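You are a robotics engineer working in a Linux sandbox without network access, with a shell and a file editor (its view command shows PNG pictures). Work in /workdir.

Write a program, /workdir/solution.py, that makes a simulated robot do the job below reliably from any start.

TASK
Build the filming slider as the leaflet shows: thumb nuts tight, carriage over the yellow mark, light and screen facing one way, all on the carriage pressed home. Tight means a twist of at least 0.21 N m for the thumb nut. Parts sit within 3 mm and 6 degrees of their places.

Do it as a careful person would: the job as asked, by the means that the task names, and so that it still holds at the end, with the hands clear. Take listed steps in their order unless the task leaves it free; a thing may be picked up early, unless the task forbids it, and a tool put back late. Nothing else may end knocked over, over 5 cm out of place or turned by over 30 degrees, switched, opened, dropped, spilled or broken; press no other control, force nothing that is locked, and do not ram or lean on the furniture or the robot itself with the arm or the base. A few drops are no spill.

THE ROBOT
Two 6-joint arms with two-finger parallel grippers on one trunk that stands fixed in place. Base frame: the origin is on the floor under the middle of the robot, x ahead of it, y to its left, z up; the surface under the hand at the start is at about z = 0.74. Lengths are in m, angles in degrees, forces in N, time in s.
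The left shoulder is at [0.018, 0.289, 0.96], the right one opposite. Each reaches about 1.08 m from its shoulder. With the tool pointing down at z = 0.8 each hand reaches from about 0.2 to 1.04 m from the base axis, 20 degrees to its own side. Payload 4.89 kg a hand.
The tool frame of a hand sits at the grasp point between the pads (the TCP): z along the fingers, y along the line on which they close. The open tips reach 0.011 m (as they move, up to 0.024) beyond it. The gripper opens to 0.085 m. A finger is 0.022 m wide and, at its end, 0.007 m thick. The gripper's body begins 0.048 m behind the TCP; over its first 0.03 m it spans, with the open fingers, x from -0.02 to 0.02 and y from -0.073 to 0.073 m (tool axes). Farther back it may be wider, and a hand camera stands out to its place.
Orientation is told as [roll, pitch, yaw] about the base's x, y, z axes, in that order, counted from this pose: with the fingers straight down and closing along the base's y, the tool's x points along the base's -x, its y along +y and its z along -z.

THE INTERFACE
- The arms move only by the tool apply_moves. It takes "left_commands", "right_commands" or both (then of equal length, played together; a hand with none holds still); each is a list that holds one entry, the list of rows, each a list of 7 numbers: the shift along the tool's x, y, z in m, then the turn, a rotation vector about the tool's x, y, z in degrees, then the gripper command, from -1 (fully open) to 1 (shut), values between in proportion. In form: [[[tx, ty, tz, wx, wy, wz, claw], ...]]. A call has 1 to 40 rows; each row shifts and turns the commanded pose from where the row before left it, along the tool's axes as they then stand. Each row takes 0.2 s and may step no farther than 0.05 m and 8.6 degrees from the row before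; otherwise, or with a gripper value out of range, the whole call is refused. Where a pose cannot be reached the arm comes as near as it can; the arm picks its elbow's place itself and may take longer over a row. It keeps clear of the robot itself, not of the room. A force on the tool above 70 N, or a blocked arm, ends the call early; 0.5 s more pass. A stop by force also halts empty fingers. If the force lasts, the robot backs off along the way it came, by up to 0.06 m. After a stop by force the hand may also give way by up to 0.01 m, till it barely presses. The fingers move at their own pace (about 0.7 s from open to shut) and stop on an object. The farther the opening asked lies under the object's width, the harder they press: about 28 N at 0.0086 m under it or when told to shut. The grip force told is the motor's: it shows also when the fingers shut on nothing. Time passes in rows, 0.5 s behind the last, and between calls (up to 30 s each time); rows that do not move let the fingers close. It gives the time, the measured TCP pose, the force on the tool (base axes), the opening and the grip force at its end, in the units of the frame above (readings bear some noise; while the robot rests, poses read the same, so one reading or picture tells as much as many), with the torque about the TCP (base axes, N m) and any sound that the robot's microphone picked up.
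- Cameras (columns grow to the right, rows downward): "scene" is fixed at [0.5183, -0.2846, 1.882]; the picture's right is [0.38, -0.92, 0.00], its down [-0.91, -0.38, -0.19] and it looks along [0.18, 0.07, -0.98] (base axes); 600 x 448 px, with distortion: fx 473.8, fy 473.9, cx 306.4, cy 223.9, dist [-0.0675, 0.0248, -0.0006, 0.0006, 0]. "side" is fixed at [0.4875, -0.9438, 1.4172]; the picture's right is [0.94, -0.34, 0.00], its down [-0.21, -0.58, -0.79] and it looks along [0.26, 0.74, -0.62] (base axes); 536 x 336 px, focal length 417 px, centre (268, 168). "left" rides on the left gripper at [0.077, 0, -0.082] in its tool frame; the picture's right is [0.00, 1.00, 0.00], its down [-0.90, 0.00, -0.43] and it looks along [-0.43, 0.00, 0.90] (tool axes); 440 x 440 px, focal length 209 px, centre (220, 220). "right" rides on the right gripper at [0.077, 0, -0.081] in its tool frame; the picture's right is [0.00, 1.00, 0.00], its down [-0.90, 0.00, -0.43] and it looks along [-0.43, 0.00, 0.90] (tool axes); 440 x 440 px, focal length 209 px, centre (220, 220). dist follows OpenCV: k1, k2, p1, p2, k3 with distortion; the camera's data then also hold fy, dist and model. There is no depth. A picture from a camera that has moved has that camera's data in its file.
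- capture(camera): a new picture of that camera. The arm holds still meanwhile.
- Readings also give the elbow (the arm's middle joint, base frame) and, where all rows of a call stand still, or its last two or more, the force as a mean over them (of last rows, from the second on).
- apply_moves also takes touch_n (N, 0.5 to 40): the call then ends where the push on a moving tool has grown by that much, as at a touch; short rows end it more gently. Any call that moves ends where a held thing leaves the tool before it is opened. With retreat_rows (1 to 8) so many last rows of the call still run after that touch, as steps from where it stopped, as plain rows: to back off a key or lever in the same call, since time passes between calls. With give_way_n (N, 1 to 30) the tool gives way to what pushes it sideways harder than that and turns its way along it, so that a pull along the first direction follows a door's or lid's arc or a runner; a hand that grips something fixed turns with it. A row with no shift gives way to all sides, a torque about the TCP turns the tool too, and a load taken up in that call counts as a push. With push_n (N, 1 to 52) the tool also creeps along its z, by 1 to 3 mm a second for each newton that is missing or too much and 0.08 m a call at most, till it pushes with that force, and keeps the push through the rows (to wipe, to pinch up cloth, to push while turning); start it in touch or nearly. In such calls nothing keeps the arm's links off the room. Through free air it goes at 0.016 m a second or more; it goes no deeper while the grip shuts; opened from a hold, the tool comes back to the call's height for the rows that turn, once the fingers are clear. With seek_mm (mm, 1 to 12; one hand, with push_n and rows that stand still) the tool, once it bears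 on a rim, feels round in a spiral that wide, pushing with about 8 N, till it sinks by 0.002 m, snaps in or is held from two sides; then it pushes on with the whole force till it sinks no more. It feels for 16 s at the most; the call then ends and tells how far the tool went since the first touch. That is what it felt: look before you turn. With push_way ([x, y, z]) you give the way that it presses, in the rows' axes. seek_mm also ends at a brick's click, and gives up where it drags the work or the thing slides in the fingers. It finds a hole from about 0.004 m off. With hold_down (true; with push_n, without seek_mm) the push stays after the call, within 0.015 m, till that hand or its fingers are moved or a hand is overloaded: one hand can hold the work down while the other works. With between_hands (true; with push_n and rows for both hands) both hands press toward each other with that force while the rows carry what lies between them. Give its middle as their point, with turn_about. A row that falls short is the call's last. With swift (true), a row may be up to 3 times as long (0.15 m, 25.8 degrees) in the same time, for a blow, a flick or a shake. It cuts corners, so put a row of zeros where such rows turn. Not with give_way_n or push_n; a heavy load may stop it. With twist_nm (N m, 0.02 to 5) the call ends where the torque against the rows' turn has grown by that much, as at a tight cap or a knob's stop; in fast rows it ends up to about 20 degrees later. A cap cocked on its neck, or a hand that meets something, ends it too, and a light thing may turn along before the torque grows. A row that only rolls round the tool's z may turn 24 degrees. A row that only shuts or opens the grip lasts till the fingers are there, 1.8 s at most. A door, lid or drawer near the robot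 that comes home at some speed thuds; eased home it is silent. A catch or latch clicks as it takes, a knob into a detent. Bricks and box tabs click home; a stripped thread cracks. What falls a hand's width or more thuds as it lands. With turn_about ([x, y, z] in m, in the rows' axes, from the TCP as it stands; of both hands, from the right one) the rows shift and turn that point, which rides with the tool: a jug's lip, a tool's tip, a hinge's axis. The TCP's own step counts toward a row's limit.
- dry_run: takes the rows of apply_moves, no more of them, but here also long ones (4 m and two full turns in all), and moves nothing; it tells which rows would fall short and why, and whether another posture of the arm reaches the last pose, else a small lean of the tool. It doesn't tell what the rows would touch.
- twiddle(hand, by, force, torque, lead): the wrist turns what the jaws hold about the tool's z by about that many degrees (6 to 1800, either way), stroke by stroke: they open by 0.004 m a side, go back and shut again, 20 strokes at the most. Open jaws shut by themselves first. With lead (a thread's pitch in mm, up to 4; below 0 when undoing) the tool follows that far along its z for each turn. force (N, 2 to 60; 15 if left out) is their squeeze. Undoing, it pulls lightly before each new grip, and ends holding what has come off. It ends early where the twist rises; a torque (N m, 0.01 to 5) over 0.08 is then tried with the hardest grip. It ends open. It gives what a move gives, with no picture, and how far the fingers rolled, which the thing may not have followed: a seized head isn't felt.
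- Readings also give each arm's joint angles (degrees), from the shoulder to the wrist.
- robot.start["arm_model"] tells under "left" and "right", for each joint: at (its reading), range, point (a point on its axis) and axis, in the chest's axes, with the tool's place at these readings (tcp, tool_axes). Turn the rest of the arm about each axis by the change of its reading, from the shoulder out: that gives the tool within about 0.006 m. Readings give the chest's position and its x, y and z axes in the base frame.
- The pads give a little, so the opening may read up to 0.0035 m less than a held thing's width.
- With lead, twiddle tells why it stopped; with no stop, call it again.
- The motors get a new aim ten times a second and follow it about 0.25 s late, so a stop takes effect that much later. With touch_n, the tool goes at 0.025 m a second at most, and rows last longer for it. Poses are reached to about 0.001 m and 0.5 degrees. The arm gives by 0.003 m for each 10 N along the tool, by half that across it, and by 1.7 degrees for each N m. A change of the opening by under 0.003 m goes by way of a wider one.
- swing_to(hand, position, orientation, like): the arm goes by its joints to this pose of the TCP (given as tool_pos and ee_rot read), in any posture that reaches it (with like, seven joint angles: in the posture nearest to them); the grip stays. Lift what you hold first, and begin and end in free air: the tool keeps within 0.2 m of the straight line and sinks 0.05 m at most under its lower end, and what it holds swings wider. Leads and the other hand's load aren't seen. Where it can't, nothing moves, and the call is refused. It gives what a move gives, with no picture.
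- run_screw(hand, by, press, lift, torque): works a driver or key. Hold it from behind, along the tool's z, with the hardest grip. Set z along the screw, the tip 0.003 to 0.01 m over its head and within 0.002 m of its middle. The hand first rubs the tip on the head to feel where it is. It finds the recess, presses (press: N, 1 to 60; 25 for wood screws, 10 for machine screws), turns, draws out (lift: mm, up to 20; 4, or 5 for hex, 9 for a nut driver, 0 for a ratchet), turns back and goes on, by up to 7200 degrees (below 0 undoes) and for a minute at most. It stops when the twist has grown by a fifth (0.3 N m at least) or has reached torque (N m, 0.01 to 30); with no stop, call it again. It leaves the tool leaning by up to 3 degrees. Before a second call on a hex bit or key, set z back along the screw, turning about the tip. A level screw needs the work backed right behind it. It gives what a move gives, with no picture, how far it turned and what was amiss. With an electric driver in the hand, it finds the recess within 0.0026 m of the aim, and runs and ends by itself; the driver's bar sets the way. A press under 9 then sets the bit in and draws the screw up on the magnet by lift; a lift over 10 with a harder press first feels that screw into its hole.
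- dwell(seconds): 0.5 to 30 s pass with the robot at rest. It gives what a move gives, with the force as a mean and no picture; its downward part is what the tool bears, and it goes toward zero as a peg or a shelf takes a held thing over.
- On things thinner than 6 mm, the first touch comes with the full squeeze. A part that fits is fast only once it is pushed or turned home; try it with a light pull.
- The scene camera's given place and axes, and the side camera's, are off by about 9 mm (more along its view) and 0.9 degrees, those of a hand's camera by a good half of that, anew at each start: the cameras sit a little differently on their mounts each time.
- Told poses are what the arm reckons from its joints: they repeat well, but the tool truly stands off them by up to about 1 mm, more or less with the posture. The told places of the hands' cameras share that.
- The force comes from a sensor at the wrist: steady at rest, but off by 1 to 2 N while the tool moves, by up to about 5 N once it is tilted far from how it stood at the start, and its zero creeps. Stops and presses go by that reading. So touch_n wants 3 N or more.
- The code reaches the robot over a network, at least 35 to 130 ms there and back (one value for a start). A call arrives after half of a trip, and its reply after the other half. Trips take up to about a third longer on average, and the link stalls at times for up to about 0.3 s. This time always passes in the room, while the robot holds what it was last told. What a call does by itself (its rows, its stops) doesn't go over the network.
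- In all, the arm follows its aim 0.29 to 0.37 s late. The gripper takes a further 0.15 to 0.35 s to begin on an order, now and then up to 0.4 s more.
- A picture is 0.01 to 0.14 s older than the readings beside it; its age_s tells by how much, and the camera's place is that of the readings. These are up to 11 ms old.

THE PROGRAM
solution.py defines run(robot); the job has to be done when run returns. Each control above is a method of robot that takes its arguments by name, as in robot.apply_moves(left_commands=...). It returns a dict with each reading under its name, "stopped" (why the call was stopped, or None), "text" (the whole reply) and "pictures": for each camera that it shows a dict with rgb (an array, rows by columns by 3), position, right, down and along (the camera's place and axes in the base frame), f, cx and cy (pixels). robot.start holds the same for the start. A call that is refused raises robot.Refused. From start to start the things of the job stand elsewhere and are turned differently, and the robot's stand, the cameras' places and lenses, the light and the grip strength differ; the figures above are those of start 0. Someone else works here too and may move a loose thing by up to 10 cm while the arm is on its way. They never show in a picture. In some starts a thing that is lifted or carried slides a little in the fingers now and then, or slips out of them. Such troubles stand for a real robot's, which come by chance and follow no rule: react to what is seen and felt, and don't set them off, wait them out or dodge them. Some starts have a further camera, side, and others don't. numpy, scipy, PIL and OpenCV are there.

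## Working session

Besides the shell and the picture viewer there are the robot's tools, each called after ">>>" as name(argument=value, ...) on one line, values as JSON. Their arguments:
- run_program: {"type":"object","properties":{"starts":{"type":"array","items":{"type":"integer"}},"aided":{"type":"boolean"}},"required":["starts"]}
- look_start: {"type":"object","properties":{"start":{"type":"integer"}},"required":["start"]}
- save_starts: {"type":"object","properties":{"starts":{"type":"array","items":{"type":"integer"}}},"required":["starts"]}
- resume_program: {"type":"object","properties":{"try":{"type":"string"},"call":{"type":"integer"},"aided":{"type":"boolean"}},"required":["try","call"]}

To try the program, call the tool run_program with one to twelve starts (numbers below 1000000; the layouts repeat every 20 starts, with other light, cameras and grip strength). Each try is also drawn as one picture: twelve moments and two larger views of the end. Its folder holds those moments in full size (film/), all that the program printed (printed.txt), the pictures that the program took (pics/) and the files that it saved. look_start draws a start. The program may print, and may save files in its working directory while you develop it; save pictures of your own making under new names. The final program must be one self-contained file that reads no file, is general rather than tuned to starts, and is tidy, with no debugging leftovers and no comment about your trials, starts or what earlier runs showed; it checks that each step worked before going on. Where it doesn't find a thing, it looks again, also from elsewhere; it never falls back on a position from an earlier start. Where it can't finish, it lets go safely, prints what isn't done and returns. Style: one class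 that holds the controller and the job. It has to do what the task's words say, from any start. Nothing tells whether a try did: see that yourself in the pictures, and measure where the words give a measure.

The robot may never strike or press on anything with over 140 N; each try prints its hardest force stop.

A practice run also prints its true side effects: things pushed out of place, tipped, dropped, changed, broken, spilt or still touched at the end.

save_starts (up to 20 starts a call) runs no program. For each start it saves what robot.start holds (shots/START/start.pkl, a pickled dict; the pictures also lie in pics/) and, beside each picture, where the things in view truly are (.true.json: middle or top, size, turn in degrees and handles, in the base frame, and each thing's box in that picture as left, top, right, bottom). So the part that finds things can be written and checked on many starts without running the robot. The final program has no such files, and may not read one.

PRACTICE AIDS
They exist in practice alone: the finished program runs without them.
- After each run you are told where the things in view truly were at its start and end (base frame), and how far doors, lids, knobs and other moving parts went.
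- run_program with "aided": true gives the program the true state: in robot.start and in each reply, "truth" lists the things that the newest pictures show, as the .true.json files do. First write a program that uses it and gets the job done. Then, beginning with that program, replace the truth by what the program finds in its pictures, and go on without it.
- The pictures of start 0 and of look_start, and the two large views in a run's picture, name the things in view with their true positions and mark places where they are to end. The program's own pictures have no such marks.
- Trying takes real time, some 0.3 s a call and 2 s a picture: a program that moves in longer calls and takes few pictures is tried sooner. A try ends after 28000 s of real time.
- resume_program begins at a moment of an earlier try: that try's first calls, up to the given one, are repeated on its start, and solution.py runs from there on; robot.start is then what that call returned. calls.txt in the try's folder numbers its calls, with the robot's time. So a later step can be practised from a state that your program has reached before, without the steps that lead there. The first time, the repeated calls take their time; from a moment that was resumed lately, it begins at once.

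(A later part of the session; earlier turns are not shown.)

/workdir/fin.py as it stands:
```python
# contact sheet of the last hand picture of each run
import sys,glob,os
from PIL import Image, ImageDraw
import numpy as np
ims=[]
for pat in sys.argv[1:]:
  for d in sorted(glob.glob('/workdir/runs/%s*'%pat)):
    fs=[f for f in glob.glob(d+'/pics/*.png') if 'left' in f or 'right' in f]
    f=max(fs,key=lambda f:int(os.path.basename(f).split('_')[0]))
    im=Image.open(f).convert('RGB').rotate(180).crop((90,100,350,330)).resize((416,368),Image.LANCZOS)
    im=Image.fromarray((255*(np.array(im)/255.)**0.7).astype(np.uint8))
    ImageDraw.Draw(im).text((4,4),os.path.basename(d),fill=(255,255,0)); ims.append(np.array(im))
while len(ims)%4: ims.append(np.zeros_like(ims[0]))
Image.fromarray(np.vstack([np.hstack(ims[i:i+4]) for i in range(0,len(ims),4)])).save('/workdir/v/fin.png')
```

>>> run_program(starts=[103,305,707,910,1212,4416,8018,12319,60001,250004,500009,999991])

```text
start 103: the program ran to its end; ended at 1354 s after 556 calls; force stops 0; side effects: none; picture: runs/031_start103/film.png
truly, at the start (base frame, m): slider bed middle [0.595, -0.016, 0.77], turned 85.0 degrees; rail saddle middle [0.809, 0.17, 0.75], turned 46.0 degrees; carbon rail middle [0.436, -0.064, 0.751], turned -90.0 degrees; rail clamp middle [0.38, -0.139, 0.746], turned -178.0 degrees; rail saddle middle [0.778, 0.287, 0.75], turned 149.0 degrees; carbon rail middle [0.476, -0.064, 0.751], turned -90.0 degrees; rail clamp middle [0.489, -0.341, 0.746], turned -78.0 degrees; slider carriage middle [0.493, 0.322, 0.755], turned 131.0 degrees; phone middle [0.698, -0.398, 0.779], turned -99.0 degrees; thumb nut middle [0.418, 0.166, 0.748], turned -54.0 degrees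; thumb nut middle [0.477, -0.462, 0.748], turned -111.0 degrees; riser block middle [0.697, 0.225, 0.758], turned 171.0 degrees; phone cradle middle [0.589, -0.368, 0.791], turned -86.0 degrees; top bar middle [0.719, -0.01, 0.751], turned 100.0 degrees; mini light panel middle [0.49, 0.2, 0.766], turned -177.0 degrees; microphone middle [0.392, 0.285, 0.768], turned -109.0 degrees
truly, at the end (base frame, m): slider bed middle [0.594, -0.016, 0.77], turned 85.0 degrees; rail saddle middle [0.608, 0.139, 0.763], turned 85.0 degrees; carbon rail middle [0.567, -0.014, 0.772], turned -95.0 degrees; rail clamp middle [0.581, -0.17, 0.781], turned 85.0 degrees; rail saddle middle [0.581, -0.17, 0.763], turned 85.0 degrees; carbon rail middle [0.622, -0.019, 0.772], turned -95.0 degrees; rail clamp middle [0.608, 0.137, 0.781], turned -95.0 degrees; slider carriage middle [0.594, -0.015, 0.786], turned 85.0 degrees; phone middle [0.593, -0.015, 0.867], turned -95.0 degrees; thumb nut middle [0.608, 0.138, 0.796], turned -171.0 degrees; thumb nut middle [0.58, -0.171, 0.796], turned 169.0 degrees; riser block middle [0.594, -0.015, 0.807], turned 85.0 degrees; phone cradle middle [0.594, -0.015, 0.864], turned 85.0 degrees; top bar middle [0.594, -0.015, 0.917], turned -95.0 degrees; mini light panel middle [0.597, 0.02, 0.943], turned -95.0 degrees; microphone middle [0.591, -0.05, 0.944], turned -137.0 degrees
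Mishap: the clamp is not where it was
Mishap: the riser slipped out of the fingers
The slider is built.

start 305: the program ran to its end; ended at 1220 s after 495 calls; force stops 0; side effects: none; picture: runs/031_start305/film.png
truly, at the start (base frame, m): slider bed middle [0.662, -0.173, 0.77], turned -93.0 degrees; rail saddle middle [0.52, 0.366, 0.75], turned 69.0 degrees; carbon rail middle [0.518, -0.15, 0.751], turned -93.0 degrees; rail clamp middle [0.512, -0.38, 0.746], turned -105.0 degrees; rail saddle middle [0.526, 0.088, 0.75], turned -14.0 degrees; carbon rail middle [0.558, -0.152, 0.751], turned -93.0 degrees; rail clamp middle [0.836, -0.396, 0.746], turned -142.0 degrees; slider carriage middle [0.648, 0.143, 0.755], turned -14.0 degrees; phone middle [0.735, -0.469, 0.779], turned -92.0 degrees; thumb nut middle [0.764, 0.11, 0.748], turned 139.0 degrees; thumb nut middle [0.633, -0.613, 0.748], turned -118.0 degrees; riser block middle [0.49, 0.178, 0.758], turned -14.0 degrees; phone cradle middle [0.572, -0.541, 0.791], turned -94.0 degrees; top bar middle [0.77, -0.204, 0.751], turned -93.0 degrees; mini light panel middle [0.767, 0.017, 0.766], turned -127.0 degrees; microphone middle [0.673, 0.346, 0.768], turned -30.0 degrees
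truly, at the end (base frame, m): slider bed middle [0.662, -0.173, 0.77], turned -93.0 degrees; rail saddle middle [0.669, -0.019, 0.763], turned 88.0 degrees; carbon rail middle [0.634, -0.17, 0.772], turned -93.0 degrees; rail clamp middle [0.669, -0.019, 0.781], turned -93.0 degrees; rail saddle middle [0.655, -0.328, 0.763], turned -93.0 degrees; carbon rail middle [0.69, -0.173, 0.772], turned -93.0 degrees; rail clamp middle [0.654, -0.329, 0.781], turned -93.0 degrees; slider carriage middle [0.662, -0.174, 0.786], turned 87.0 degrees; phone middle [0.662, -0.174, 0.867], turned -92.0 degrees; thumb nut middle [0.669, -0.018, 0.796], turned 5.0 degrees; thumb nut middle [0.654, -0.328, 0.796], turned 164.0 degrees; riser block middle [0.662, -0.174, 0.807], turned -93.0 degrees; phone cradle middle [0.662, -0.174, 0.864], turned 88.0 degrees; top bar middle [0.662, -0.174, 0.917], turned -92.0 degrees; mini light panel middle [0.664, -0.139, 0.943], turned -92.0 degrees; microphone middle [0.661, -0.209, 0.944], turned -103.0 degrees
The slider is built.

start 707: the program ran to its end; ended at 1237 s after 485 calls; force stops 0; side effects: none; picture: runs/031_start707/film.png
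truly, at the start (base frame, m): slider bed middle [0.697, -0.076, 0.77], turned -87.0 degrees; rail saddle middle [0.56, 0.146, 0.75], turned 95.0 degrees; carbon rail middle [0.549, -0.062, 0.751], turned -87.0 degrees; rail clamp middle [0.489, -0.257, 0.746], turned -12.0 degrees; rail saddle middle [0.511, 0.331, 0.75], turned 102.0 degrees; carbon rail middle [0.589, -0.06, 0.751], turned -87.0 degrees; rail clamp middle [0.609, -0.299, 0.746], turned -83.0 degrees; slider carriage middle [0.695, 0.263, 0.755], turned -92.0 degrees; phone middle [0.821, -0.368, 0.779], turned -111.0 degrees; thumb nut middle [0.681, 0.367, 0.748], turned -49.0 degrees; thumb nut middle [0.576, -0.371, 0.748], turned -91.0 degrees; riser block middle [0.528, 0.245, 0.758], turned 10.0 degrees; phone cradle middle [0.723, -0.412, 0.791], turned -101.0 degrees; top bar middle [0.818, -0.115, 0.751], turned 75.0 degrees; mini light panel middle [0.854, 0.307, 0.766], turned -161.0 degrees; microphone middle [0.903, 0.191, 0.768], turned -57.0 degrees
truly, at the end (base frame, m): slider bed middle [0.696, -0.076, 0.77], turned -87.0 degrees; rail saddle middle [0.688, 0.08, 0.763], turned 93.0 degrees; carbon rail middle [0.669, -0.079, 0.772], turned -87.0 degrees; rail clamp middle [0.705, -0.23, 0.781], turned -87.0 degrees; rail saddle middle [0.704, -0.23, 0.763], turned 93.0 degrees; carbon rail middle [0.725, -0.076, 0.772], turned -87.0 degrees; rail clamp middle [0.688, 0.079, 0.781], turned -87.0 degrees; slider carriage middle [0.697, -0.075, 0.786], turned -87.0 degrees; phone middle [0.697, -0.074, 0.867], turned -87.0 degrees; thumb nut middle [0.688, 0.079, 0.796], turned 179.0 degrees; thumb nut middle [0.705, -0.23, 0.796], turned -180.0 degrees; riser block middle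 [0.697, -0.075, 0.807], turned -87.0 degrees; phone cradle middle [0.697, -0.075, 0.864], turned -87.0 degrees; top bar middle [0.697, -0.075, 0.917], turned -87.0 degrees; mini light panel middle [0.695, -0.04, 0.943], turned -87.0 degrees; microphone middle [0.699, -0.11, 0.944], turned -90.0 degrees
The slider is built.

start 910: the program ran to its end; ended at 1229 s after 499 calls; force stops 0; side effects: none; picture: runs/031_start910/film.png
truly, at the start (base frame, m): slider bed middle [0.607, -0.005, 0.77], turned -84.0 degrees; rail saddle middle [0.442, 0.258, 0.75], turned 65.0 degrees; carbon rail middle [0.443, -0.078, 0.751], turned -86.0 degrees; rail clamp middle [0.382, -0.176, 0.746], turned -176.0 degrees; rail saddle middle [0.614, 0.395, 0.75], turned 62.0 degrees; carbon rail middle [0.483, -0.075, 0.751], turned -86.0 degrees; rail clamp middle [0.406, -0.358, 0.746], turned 17.0 degrees; slider carriage middle [0.629, 0.283, 0.755], turned 105.0 degrees; phone middle [0.706, -0.321, 0.779], turned -52.0 degrees; thumb nut middle [0.393, 0.336, 0.748], turned -154.0 degrees; thumb nut middle [0.518, -0.296, 0.748], turned -139.0 degrees; riser block middle [0.403, 0.447, 0.758], turned 93.0 degrees; phone cradle middle [0.588, -0.33, 0.791], turned -98.0 degrees; top bar middle [0.721, 0.0, 0.751], turned -84.0 degrees; mini light panel middle [0.457, 0.171, 0.766], turned -115.0 degrees; microphone middle [0.482, 0.365, 0.768], turned 43.0 degrees
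truly, at the end (base frame, m): slider bed middle [0.606, -0.005, 0.77], turned -84.0 degrees; rail saddle middle [0.623, -0.159, 0.763], turned 96.0 degrees; carbon rail middle [0.579, -0.01, 0.772], turned -84.0 degrees; rail clamp middle [0.589, 0.149, 0.781], turned -85.0 degrees; rail saddle middle [0.59, 0.149, 0.763], turned 96.0 degrees; carbon rail middle [0.635, -0.004, 0.772], turned -84.0 degrees; rail clamp middle [0.623, -0.159, 0.781], turned 96.0 degrees; slider carriage middle [0.606, -0.005, 0.786], turned 96.0 degrees; phone middle [0.607, -0.006, 0.867], turned -83.0 degrees; thumb nut middle [0.589, 0.149, 0.796], turned 80.0 degrees; thumb nut middle [0.623, -0.159, 0.796], turned 136.0 degrees; riser block middle [0.606, -0.005, 0.807], turned -84.0 degrees; phone cradle middle [0.606, -0.005, 0.864], turned -83.0 degrees; top bar middle [0.606, -0.005, 0.917], turned -83.0 degrees; mini light panel middle [0.602, 0.029, 0.943], turned -84.0 degrees; microphone middle [0.61, -0.04, 0.944], turned 7.0 degrees
The slider is built.

start 1212: the program ran to its end; ended at 1235 s after 529 calls; force stops 0; side effects: none; picture: runs/031_start1212/film.png
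truly, at the start (base frame, m): slider bed middle [0.678, -0.009, 0.77], turned -89.0 degrees; rail saddle middle [0.702, 0.479, 0.75], turned 54.0 degrees; carbon rail middle [0.498, 0.003, 0.751], turned -87.0 degrees; rail clamp middle [0.686, -0.265, 0.746], turned 168.0 degrees; rail saddle middle [0.884, 0.389, 0.75], turned 161.0 degrees; carbon rail middle [0.538, 0.005, 0.751], turned -87.0 degrees; rail clamp middle [0.597, -0.302, 0.746], turned -117.0 degrees; slider carriage middle [0.683, 0.252, 0.755], turned 153.0 degrees; phone middle [0.819, -0.274, 0.779], turned -120.0 degrees; thumb nut middle [0.506, 0.374, 0.748], turned 175.0 degrees; thumb nut middle [0.567, -0.435, 0.748], turned 92.0 degrees; riser block middle [0.589, 0.443, 0.758], turned 65.0 degrees; phone cradle middle [0.761, -0.49, 0.791], turned -87.0 degrees; top bar middle [0.817, -0.006, 0.751], turned -98.0 degrees; mini light panel middle [0.795, 0.226, 0.766], turned -23.0 degrees; microphone middle [0.809, 0.168, 0.768], turned -85.0 degrees
truly, at the end (base frame, m): slider bed middle [0.678, -0.009, 0.77], turned -89.0 degrees; rail saddle middle [0.678, 0.147, 0.763], turned 91.0 degrees; carbon rail middle [0.651, -0.007, 0.772], turned -89.0 degrees; rail clamp middle [0.681, -0.164, 0.781], turned 91.0 degrees; rail saddle middle [0.681, -0.164, 0.763], turned 91.0 degrees; carbon rail middle [0.707, -0.01, 0.772], turned -89.0 degrees; rail clamp middle [0.677, 0.145, 0.781], turned -90.0 degrees; slider carriage middle [0.679, -0.01, 0.786], turned 90.0 degrees; phone middle [0.679, -0.009, 0.867], turned -90.0 degrees; thumb nut middle [0.677, 0.146, 0.796], turned -2.0 degrees; thumb nut middle [0.68, -0.164, 0.796], turned 16.0 degrees; riser block middle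 [0.679, -0.01, 0.807], turned -89.0 degrees; phone cradle middle [0.679, -0.01, 0.864], turned 90.0 degrees; top bar middle [0.679, -0.01, 0.917], turned -89.0 degrees; mini light panel middle [0.679, 0.025, 0.943], turned -89.0 degrees; microphone middle [0.68, -0.045, 0.944], turned -121.0 degrees
The slider is built.

start 4416: the program ran to its end; ended at 1309 s after 539 calls; force stops 0; side effects: none; picture: runs/031_start4416/film.png
truly, at the start (base frame, m): slider bed middle [0.585, -0.049, 0.77], turned -92.0 degrees; rail saddle middle [0.494, 0.217, 0.75], turned -85.0 degrees; carbon rail middle [0.443, -0.106, 0.751], turned -93.0 degrees; rail clamp middle [0.451, -0.372, 0.746], turned -131.0 degrees; rail saddle middle [0.47, 0.405, 0.75], turned 162.0 degrees; carbon rail middle [0.483, -0.109, 0.751], turned -93.0 degrees; rail clamp middle [0.432, -0.538, 0.746], turned 132.0 degrees; slider carriage middle [0.618, 0.216, 0.755], turned -107.0 degrees; phone middle [0.716, -0.352, 0.779], turned -76.0 degrees; thumb nut middle [0.396, 0.239, 0.748], turned -102.0 degrees; thumb nut middle [0.383, -0.243, 0.748], turned -149.0 degrees; riser block middle [0.712, 0.002, 0.758], turned 27.0 degrees; phone cradle middle [0.607, -0.428, 0.791], turned 96.0 degrees; top bar middle [0.698, -0.167, 0.751], turned 82.0 degrees; mini light panel middle [0.868, 0.187, 0.766], turned 136.0 degrees; microphone middle [0.61, 0.343, 0.768], turned -158.0 degrees
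truly, at the end (base frame, m): slider bed middle [0.584, -0.048, 0.77], turned -92.0 degrees; rail saddle middle [0.577, -0.203, 0.763], turned -92.0 degrees; carbon rail middle [0.555, -0.046, 0.772], turned -92.0 degrees; rail clamp middle [0.59, 0.107, 0.781], turned -92.0 degrees; rail saddle middle [0.589, 0.106, 0.763], turned 88.0 degrees; carbon rail middle [0.611, -0.049, 0.772], turned -92.0 degrees; rail clamp middle [0.577, -0.203, 0.781], turned 88.0 degrees; slider carriage middle [0.583, -0.048, 0.786], turned 88.0 degrees; phone middle [0.584, -0.048, 0.867], turned -92.0 degrees; thumb nut middle [0.589, 0.107, 0.796], turned 145.0 degrees; thumb nut middle [0.578, -0.203, 0.796], turned 118.0 degrees; riser block middle [0.583, -0.048, 0.807], turned 88.0 degrees; phone cradle middle [0.583, -0.048, 0.864], turned -92.0 degrees; top bar middle [0.583, -0.048, 0.917], turned -92.0 degrees; mini light panel middle [0.584, -0.013, 0.943], turned -92.0 degrees; microphone middle [0.582, -0.083, 0.944], turned 170.0 degrees
Mishap: the bar is not where it was
The slider is built.

start 8018: the program ran to its end; ended at 1278 s after 515 calls; force stops 0; side effects: none; picture: runs/031_start8018/film.png
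truly, at the start (base frame, m): slider bed middle [0.708, -0.168, 0.77], turned -90.0 degrees; rail saddle middle [0.62, 0.282, 0.75], turned 143.0 degrees; carbon rail middle [0.524, -0.104, 0.751], turned -85.0 degrees; rail clamp middle [0.553, -0.365, 0.746], turned 94.0 degrees; rail saddle middle [0.539, 0.161, 0.75], turned -101.0 degrees; carbon rail middle [0.564, -0.1, 0.751], turned -85.0 degrees; rail clamp middle [0.621, -0.639, 0.746], turned 135.0 degrees; slider carriage middle [0.674, 0.126, 0.755], turned -90.0 degrees; phone middle [0.826, -0.485, 0.779], turned -66.0 degrees; thumb nut middle [0.503, 0.229, 0.748], turned -31.0 degrees; thumb nut middle [0.539, -0.479, 0.748], turned 93.0 degrees; riser block middle [0.928, 0.207, 0.758], turned -87.0 degrees; phone cradle middle [0.736, -0.482, 0.791], turned 95.0 degrees; top bar middle [0.796, -0.225, 0.751], turned -91.0 degrees; mini light panel middle [0.815, -0.06, 0.766], turned -7.0 degrees; microphone middle [0.851, -0.186, 0.768], turned -106.0 degrees
truly, at the end (base frame, m): slider bed middle [0.708, -0.168, 0.77], turned -90.0 degrees; rail saddle middle [0.708, -0.013, 0.763], turned 90.0 degrees; carbon rail middle [0.737, -0.166, 0.772], turned -90.0 degrees; rail clamp middle [0.707, -0.013, 0.781], turned 90.0 degrees; rail saddle middle [0.71, -0.322, 0.763], turned -90.0 degrees; carbon rail middle [0.681, -0.167, 0.772], turned -90.0 degrees; rail clamp middle [0.709, -0.322, 0.781], turned 90.0 degrees; slider carriage middle [0.709, -0.166, 0.786], turned -90.0 degrees; phone middle [0.708, -0.167, 0.867], turned -90.0 degrees; thumb nut middle [0.707, -0.013, 0.796], turned -162.0 degrees; thumb nut middle [0.709, -0.323, 0.796], turned -2.0 degrees; riser block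 middle [0.709, -0.166, 0.807], turned -89.0 degrees; phone cradle middle [0.709, -0.166, 0.864], turned -90.0 degrees; top bar middle [0.709, -0.166, 0.917], turned -90.0 degrees; mini light panel middle [0.709, -0.131, 0.943], turned -90.0 degrees; microphone middle [0.709, -0.201, 0.944], turned -96.0 degrees
The slider is built.

start 12319: the program ran to its end; ended at 1304 s after 556 calls; force stops 0; side effects: none; picture: runs/031_start12319/film.png
truly, at the start (base frame, m): slider bed middle [0.6, -0.05, 0.77], turned -90.0 degrees; rail saddle middle [0.512, 0.18, 0.75], turned 67.0 degrees; carbon rail middle [0.453, -0.051, 0.751], turned -99.0 degrees; rail clamp middle [0.383, -0.202, 0.746], turned 176.0 degrees; rail saddle middle [0.658, 0.23, 0.75], turned 169.0 degrees; carbon rail middle [0.492, -0.057, 0.751], turned -99.0 degrees; rail clamp middle [0.484, -0.338, 0.746], turned -105.0 degrees; slider carriage middle [0.449, 0.395, 0.755], turned -55.0 degrees; phone middle [0.697, -0.343, 0.779], turned -71.0 degrees; thumb nut middle [0.596, 0.357, 0.748], turned -152.0 degrees; thumb nut middle [0.579, -0.312, 0.748], turned -157.0 degrees; riser block middle [0.529, 0.247, 0.758], turned 2.0 degrees; phone cradle middle [0.572, -0.473, 0.791], turned -70.0 degrees; top bar middle [0.712, -0.102, 0.751], turned 95.0 degrees; mini light panel middle [0.759, 0.196, 0.766], turned -120.0 degrees; microphone middle [0.718, 0.109, 0.768], turned -93.0 degrees
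truly, at the end (base frame, m): slider bed middle [0.599, -0.049, 0.77], turned -90.0 degrees; rail saddle middle [0.599, -0.204, 0.763], turned 89.0 degrees; carbon rail middle [0.572, -0.047, 0.772], turned -90.0 degrees; rail clamp middle [0.599, -0.203, 0.781], turned 89.0 degrees; rail saddle middle [0.601, 0.106, 0.763], turned 90.0 degrees; carbon rail middle [0.628, -0.051, 0.772], turned -90.0 degrees; rail clamp middle [0.601, 0.106, 0.781], turned -91.0 degrees; slider carriage middle [0.6, -0.05, 0.786], turned -91.0 degrees; phone middle [0.6, -0.051, 0.867], turned -91.0 degrees; thumb nut middle [0.6, 0.106, 0.796], turned 96.0 degrees; thumb nut middle [0.598, -0.204, 0.796], turned 105.0 degrees; riser block middle [0.6, -0.05, 0.807], turned -90.0 degrees; phone cradle middle [0.6, -0.05, 0.864], turned 89.0 degrees; top bar middle [0.6, -0.05, 0.917], turned -91.0 degrees; mini light panel middle [0.6, -0.015, 0.943], turned -90.0 degrees; microphone middle [0.599, -0.085, 0.944], turned -97.0 degrees
Mishap: the clamp slipped out of the fingers
The slider is built.

start 60001: the program ran to its end; ended at 1218 s after 483 calls; force stops 0; side effects: none; picture: runs/031_start60001/film.png
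truly, at the start (base frame, m): slider bed middle [0.749, -0.029, 0.77], turned -86.0 degrees; rail saddle middle [0.685, 0.394, 0.75], turned -20.0 degrees; carbon rail middle [0.577, -0.023, 0.751], turned -85.0 degrees; rail clamp middle [0.593, -0.35, 0.746], turned -138.0 degrees; rail saddle middle [0.774, 0.209, 0.75], turned -98.0 degrees; carbon rail middle [0.617, -0.02, 0.751], turned -85.0 degrees; rail clamp middle [0.887, -0.211, 0.746], turned 170.0 degrees; slider carriage middle [0.793, 0.462, 0.755], turned 5.0 degrees; phone middle [0.821, -0.328, 0.779], turned -92.0 degrees; thumb nut middle [0.917, 0.275, 0.748], turned -128.0 degrees; thumb nut middle [0.59, -0.439, 0.748], turned 66.0 degrees; riser block middle [0.56, 0.366, 0.758], turned 113.0 degrees; phone cradle middle [0.74, -0.345, 0.791], turned -85.0 degrees; top bar middle [0.892, 0.04, 0.751], turned 82.0 degrees; mini light panel middle [0.588, 0.255, 0.766], turned 41.0 degrees; microphone middle [0.975, 0.272, 0.768], turned -58.0 degrees
truly, at the end (base frame, m): slider bed middle [0.749, -0.029, 0.77], turned -86.0 degrees; rail saddle middle [0.738, 0.125, 0.763], turned -86.0 degrees; carbon rail middle [0.722, -0.033, 0.772], turned -86.0 degrees; rail clamp middle [0.738, 0.125, 0.781], turned -86.0 degrees; rail saddle middle [0.76, -0.183, 0.763], turned -86.0 degrees; carbon rail middle [0.777, -0.026, 0.772], turned -86.0 degrees; rail clamp middle [0.76, -0.184, 0.781], turned 94.0 degrees; slider carriage middle [0.749, -0.029, 0.786], turned -86.0 degrees; phone middle [0.748, -0.029, 0.867], turned -86.0 degrees; thumb nut middle [0.738, 0.126, 0.796], turned 124.0 degrees; thumb nut middle [0.759, -0.184, 0.796], turned -18.0 degrees; riser block middle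 [0.749, -0.029, 0.807], turned 94.0 degrees; phone cradle middle [0.749, -0.029, 0.864], turned 94.0 degrees; top bar middle [0.749, -0.029, 0.917], turned -86.0 degrees; mini light panel middle [0.747, 0.006, 0.943], turned -86.0 degrees; microphone middle [0.751, -0.064, 0.944], turned -90.0 degrees
The slider is built.

start 250004: the program ran to its end; ended at 1508 s after 620 calls; force stops 0; side effects: none; picture: runs/031_start250004/film.png
truly, at the start (base frame, m): slider bed middle [0.64, -0.015, 0.77], turned -89.0 degrees; rail saddle middle [0.491, 0.513, 0.75], turned -100.0 degrees; carbon rail middle [0.485, 0.015, 0.751], turned -82.0 degrees; rail clamp middle [0.483, -0.194, 0.746], turned -77.0 degrees; rail saddle middle [0.49, 0.238, 0.75], turned -65.0 degrees; carbon rail middle [0.525, 0.021, 0.751], turned -82.0 degrees; rail clamp middle [0.595, -0.396, 0.746], turned 93.0 degrees; slider carriage middle [0.604, 0.296, 0.755], turned -95.0 degrees; phone middle [0.764, -0.342, 0.779], turned -67.0 degrees; thumb nut middle [0.435, 0.404, 0.748], turned -139.0 degrees; thumb nut middle [0.598, -0.278, 0.748], turned 163.0 degrees; riser block middle [0.844, 0.242, 0.758], turned 99.0 degrees; phone cradle middle [0.607, -0.512, 0.791], turned -21.0 degrees; top bar middle [0.773, 0.041, 0.751], turned -87.0 degrees; mini light panel middle [0.712, 0.306, 0.766], turned -36.0 degrees; microphone middle [0.728, 0.233, 0.768], turned 141.0 degrees
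truly, at the end (base frame, m): slider bed middle [0.638, -0.015, 0.77], turned -89.0 degrees; rail saddle middle [0.637, 0.14, 0.763], turned -89.0 degrees; carbon rail middle [0.611, -0.017, 0.772], turned -89.0 degrees; rail clamp middle [0.637, 0.139, 0.781], turned -90.0 degrees; rail saddle middle [0.64, -0.17, 0.763], turned -89.0 degrees; carbon rail middle [0.666, -0.016, 0.772], turned -89.0 degrees; rail clamp middle [0.64, -0.17, 0.781], turned 90.0 degrees; slider carriage middle [0.639, -0.016, 0.786], turned 90.0 degrees; phone middle [0.64, -0.016, 0.867], turned -89.0 degrees; thumb nut middle [0.637, 0.14, 0.796], turned 74.0 degrees; thumb nut middle [0.64, -0.17, 0.796], turned 71.0 degrees; riser block middle [0.639, -0.016, 0.807], turned 91.0 degrees; phone cradle middle [0.639, -0.016, 0.864], turned 91.0 degrees; top bar middle [0.639, -0.016, 0.917], turned -90.0 degrees; mini light panel middle [0.639, 0.019, 0.943], turned -89.0 degrees; microphone middle [0.639, -0.051, 0.944], turned 117.0 degrees
Mishap: the saddle slipped out of the fingers
Mishap: the carriage slipped out of the fingers
Mishap: the bar is not where it was
The slider is built.

start 500009: the program ran to its end; ended at 1242 s after 520 calls; force stops 0; side effects: none; picture: runs/031_start500009/film.png
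truly, at the start (base frame, m): slider bed middle [0.717, -0.052, 0.77], turned -90.0 degrees; rail saddle middle [0.547, 0.243, 0.75], turned 119.0 degrees; carbon rail middle [0.566, -0.021, 0.751], turned -91.0 degrees; rail clamp middle [0.542, -0.271, 0.746], turned 173.0 degrees; rail saddle middle [0.656, 0.215, 0.75], turned 171.0 degrees; carbon rail middle [0.606, -0.022, 0.751], turned -91.0 degrees; rail clamp middle [0.518, -0.382, 0.746], turned 25.0 degrees; slider carriage middle [0.643, 0.474, 0.755], turned -126.0 degrees; phone middle [0.789, -0.345, 0.779], turned -89.0 degrees; thumb nut middle [0.526, 0.35, 0.748], turned -8.0 degrees; thumb nut middle [0.592, -0.406, 0.748], turned 121.0 degrees; riser block middle [0.588, 0.342, 0.758], turned 161.0 degrees; phone cradle middle [0.689, -0.366, 0.791], turned -78.0 degrees; top bar middle [0.804, -0.119, 0.751], turned -89.0 degrees; mini light panel middle [0.843, 0.095, 0.766], turned 168.0 degrees; microphone middle [0.763, 0.272, 0.768], turned -55.0 degrees
truly, at the end (base frame, m): slider bed middle [0.716, -0.051, 0.77], turned -90.0 degrees; rail saddle middle [0.718, -0.206, 0.763], turned 90.0 degrees; carbon rail middle [0.689, -0.051, 0.772], turned -90.0 degrees; rail clamp middle [0.716, 0.104, 0.781], turned -90.0 degrees; rail saddle middle [0.717, 0.103, 0.763], turned 90.0 degrees; carbon rail middle [0.745, -0.051, 0.772], turned -90.0 degrees; rail clamp middle [0.717, -0.205, 0.781], turned 90.0 degrees; slider carriage middle [0.716, -0.05, 0.786], turned 90.0 degrees; phone middle [0.717, -0.051, 0.867], turned -90.0 degrees; thumb nut middle [0.716, 0.104, 0.796], turned -120.0 degrees; thumb nut middle [0.717, -0.206, 0.796], turned 44.0 degrees; riser block middle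 [0.716, -0.05, 0.807], turned 91.0 degrees; phone cradle middle [0.716, -0.05, 0.864], turned 90.0 degrees; top bar middle [0.716, -0.05, 0.917], turned -90.0 degrees; mini light panel middle [0.716, -0.015, 0.943], turned -90.0 degrees; microphone middle [0.716, -0.085, 0.944], turned -86.0 degrees
The slider is built.

start 999991: the program ran to its end; ended at 1387 s after 560 calls; force stops 0; side effects: none; picture: runs/031_start999991/film.png
truly, at the start (base frame, m): slider bed middle [0.813, -0.039, 0.77], turned -91.0 degrees; rail saddle middle [0.624, 0.133, 0.75], turned -81.0 degrees; carbon rail middle [0.657, -0.091, 0.751], turned -81.0 degrees; rail clamp middle [0.689, -0.295, 0.746], turned -96.0 degrees; rail saddle middle [0.714, 0.175, 0.75], turned -173.0 degrees; carbon rail middle [0.697, -0.084, 0.751], turned -81.0 degrees; rail clamp middle [0.67, -0.357, 0.746], turned -94.0 degrees; slider carriage middle [0.734, 0.399, 0.755], turned -154.0 degrees; phone middle [0.818, -0.326, 0.779], turned -130.0 degrees; thumb nut middle [0.613, 0.289, 0.748], turned 100.0 degrees; thumb nut middle [0.609, -0.434, 0.748], turned -63.0 degrees; riser block middle [0.833, 0.205, 0.758], turned -160.0 degrees; phone cradle middle [0.909, -0.502, 0.791], turned -141.0 degrees; top bar middle [0.939, -0.018, 0.751], turned -82.0 degrees; mini light panel middle [1.009, 0.327, 0.766], turned 139.0 degrees; microphone middle [0.917, 0.29, 0.768], turned -99.0 degrees
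truly, at the end (base frame, m): slider bed middle [0.813, -0.039, 0.77], turned -91.0 degrees; rail saddle middle [0.811, -0.193, 0.763], turned -91.0 degrees; carbon rail middle [0.842, -0.04, 0.772], turned -91.0 degrees; rail clamp middle [0.816, 0.115, 0.781], turned -91.0 degrees; rail saddle middle [0.817, 0.115, 0.763], turned -91.0 degrees; carbon rail middle [0.786, -0.037, 0.772], turned -91.0 degrees; rail clamp middle [0.811, -0.194, 0.781], turned -91.0 degrees; slider carriage middle [0.814, -0.04, 0.786], turned 89.0 degrees; phone middle [0.815, -0.04, 0.867], turned -91.0 degrees; thumb nut middle [0.816, 0.116, 0.796], turned -9.0 degrees; thumb nut middle [0.81, -0.194, 0.796], turned -136.0 degrees; riser block middle [0.814, -0.04, 0.807], turned 89.0 degrees; phone cradle middle [0.814, -0.04, 0.864], turned -91.0 degrees; top bar middle [0.814, -0.04, 0.917], turned -91.0 degrees; mini light panel middle [0.815, -0.005, 0.943], turned -91.0 degrees; microphone middle [0.814, -0.075, 0.944], turned -137.0 degrees
Mishap: the saddle slipped out of the fingers
The slider is built.
```

```bash
cd /workdir && python3 fin.py 031 && cmp solution.py final_v2.py && echo unchanged; for r in 030 031; do echo $r slips: $(cat runs/${r}_*/printed.txt | grep -c slipped) in $(grep -l slipped runs/${r}_*/printed.txt | wc -l) tries; echo moved: $(cat runs/${r}_*/printed.txt | grep -c "not where"); done; cat runs/03[01]_*/printed.txt | sort | uniq -c
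```

```text
unchanged
030 slips: 10 in 6 tries
moved: 4
031 slips: 5 in 4 tries
moved: 3
      2 Mishap: the bar is not where it was
      2 Mishap: the carriage slipped out of the fingers
      2 Mishap: the clamp is not where it was
      2 Mishap: the clamp slipped out of the fingers
      1 Mishap: the left arm did not get there: it fell short
      2 Mishap: the nut is not where it was
      1 Mishap: the phone slipped out of the fingers
      2 Mishap: the rail slipped out of the fingers
      2 Mishap: the riser slipped out of the fingers
      1 Mishap: the saddle is not where it was
      6 Mishap: the saddle slipped out of the fingers
     24 The slider is built.
```

View /workdir/v/fin.png

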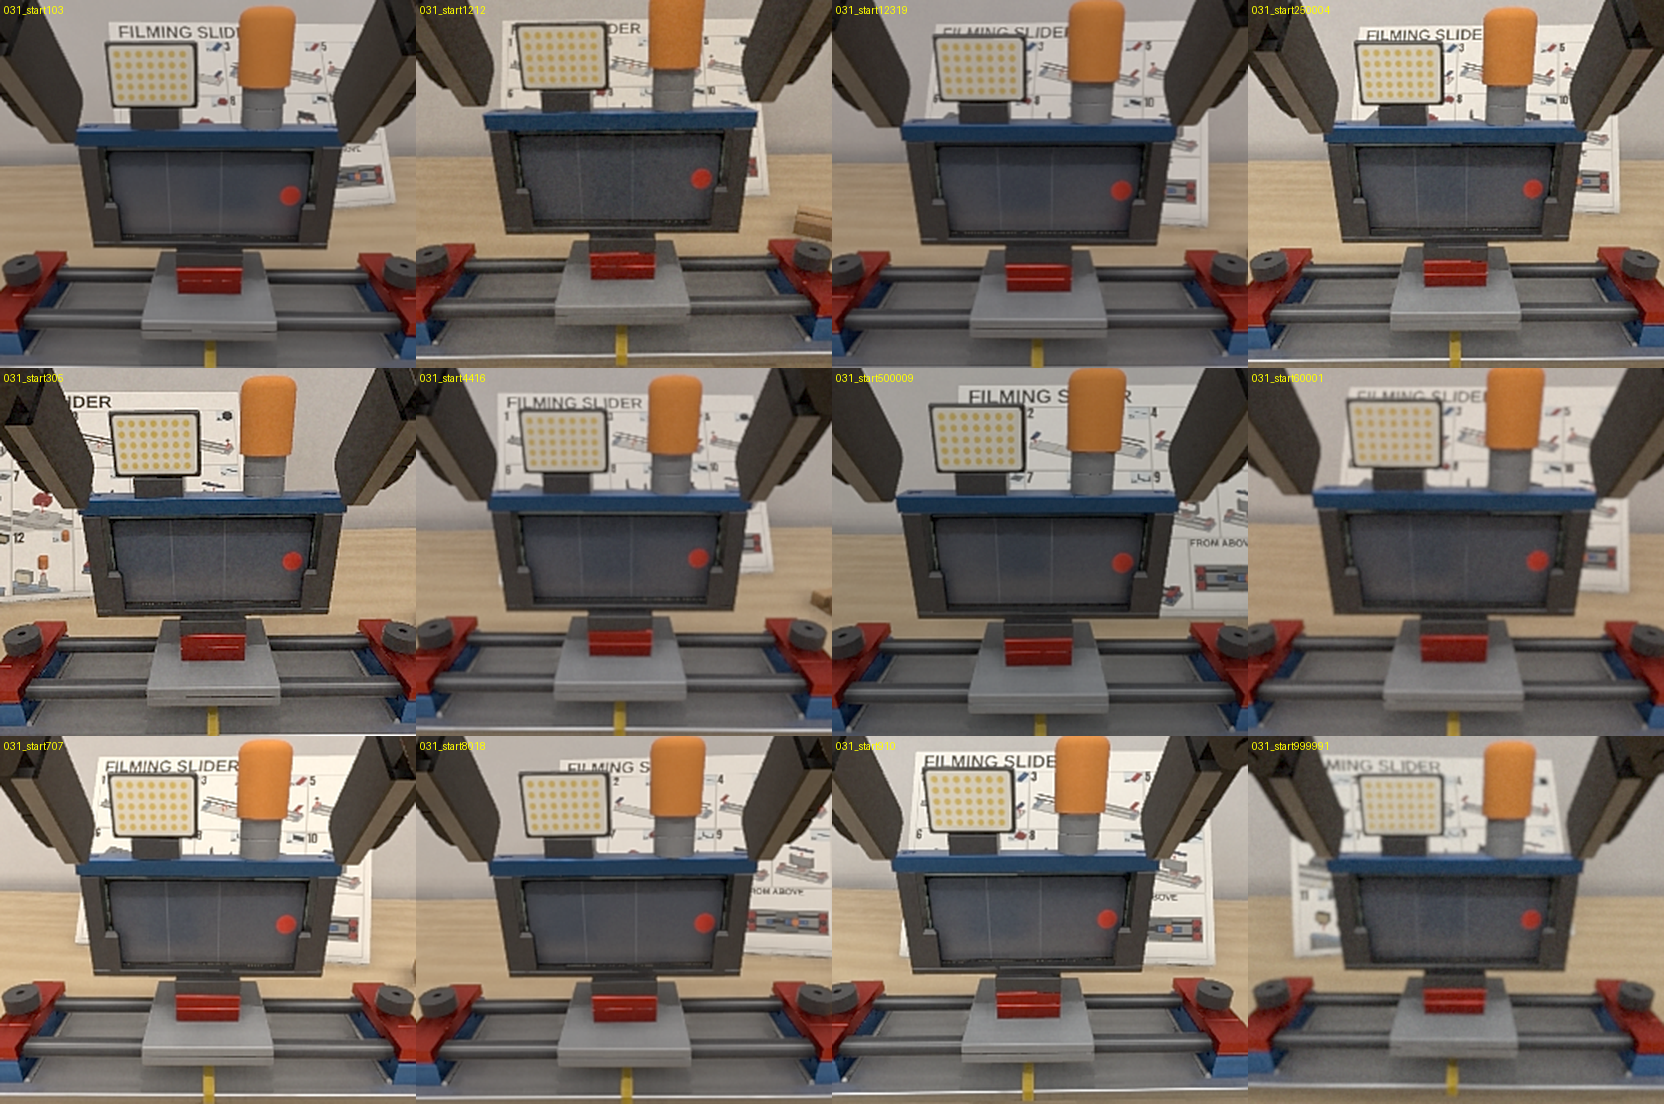

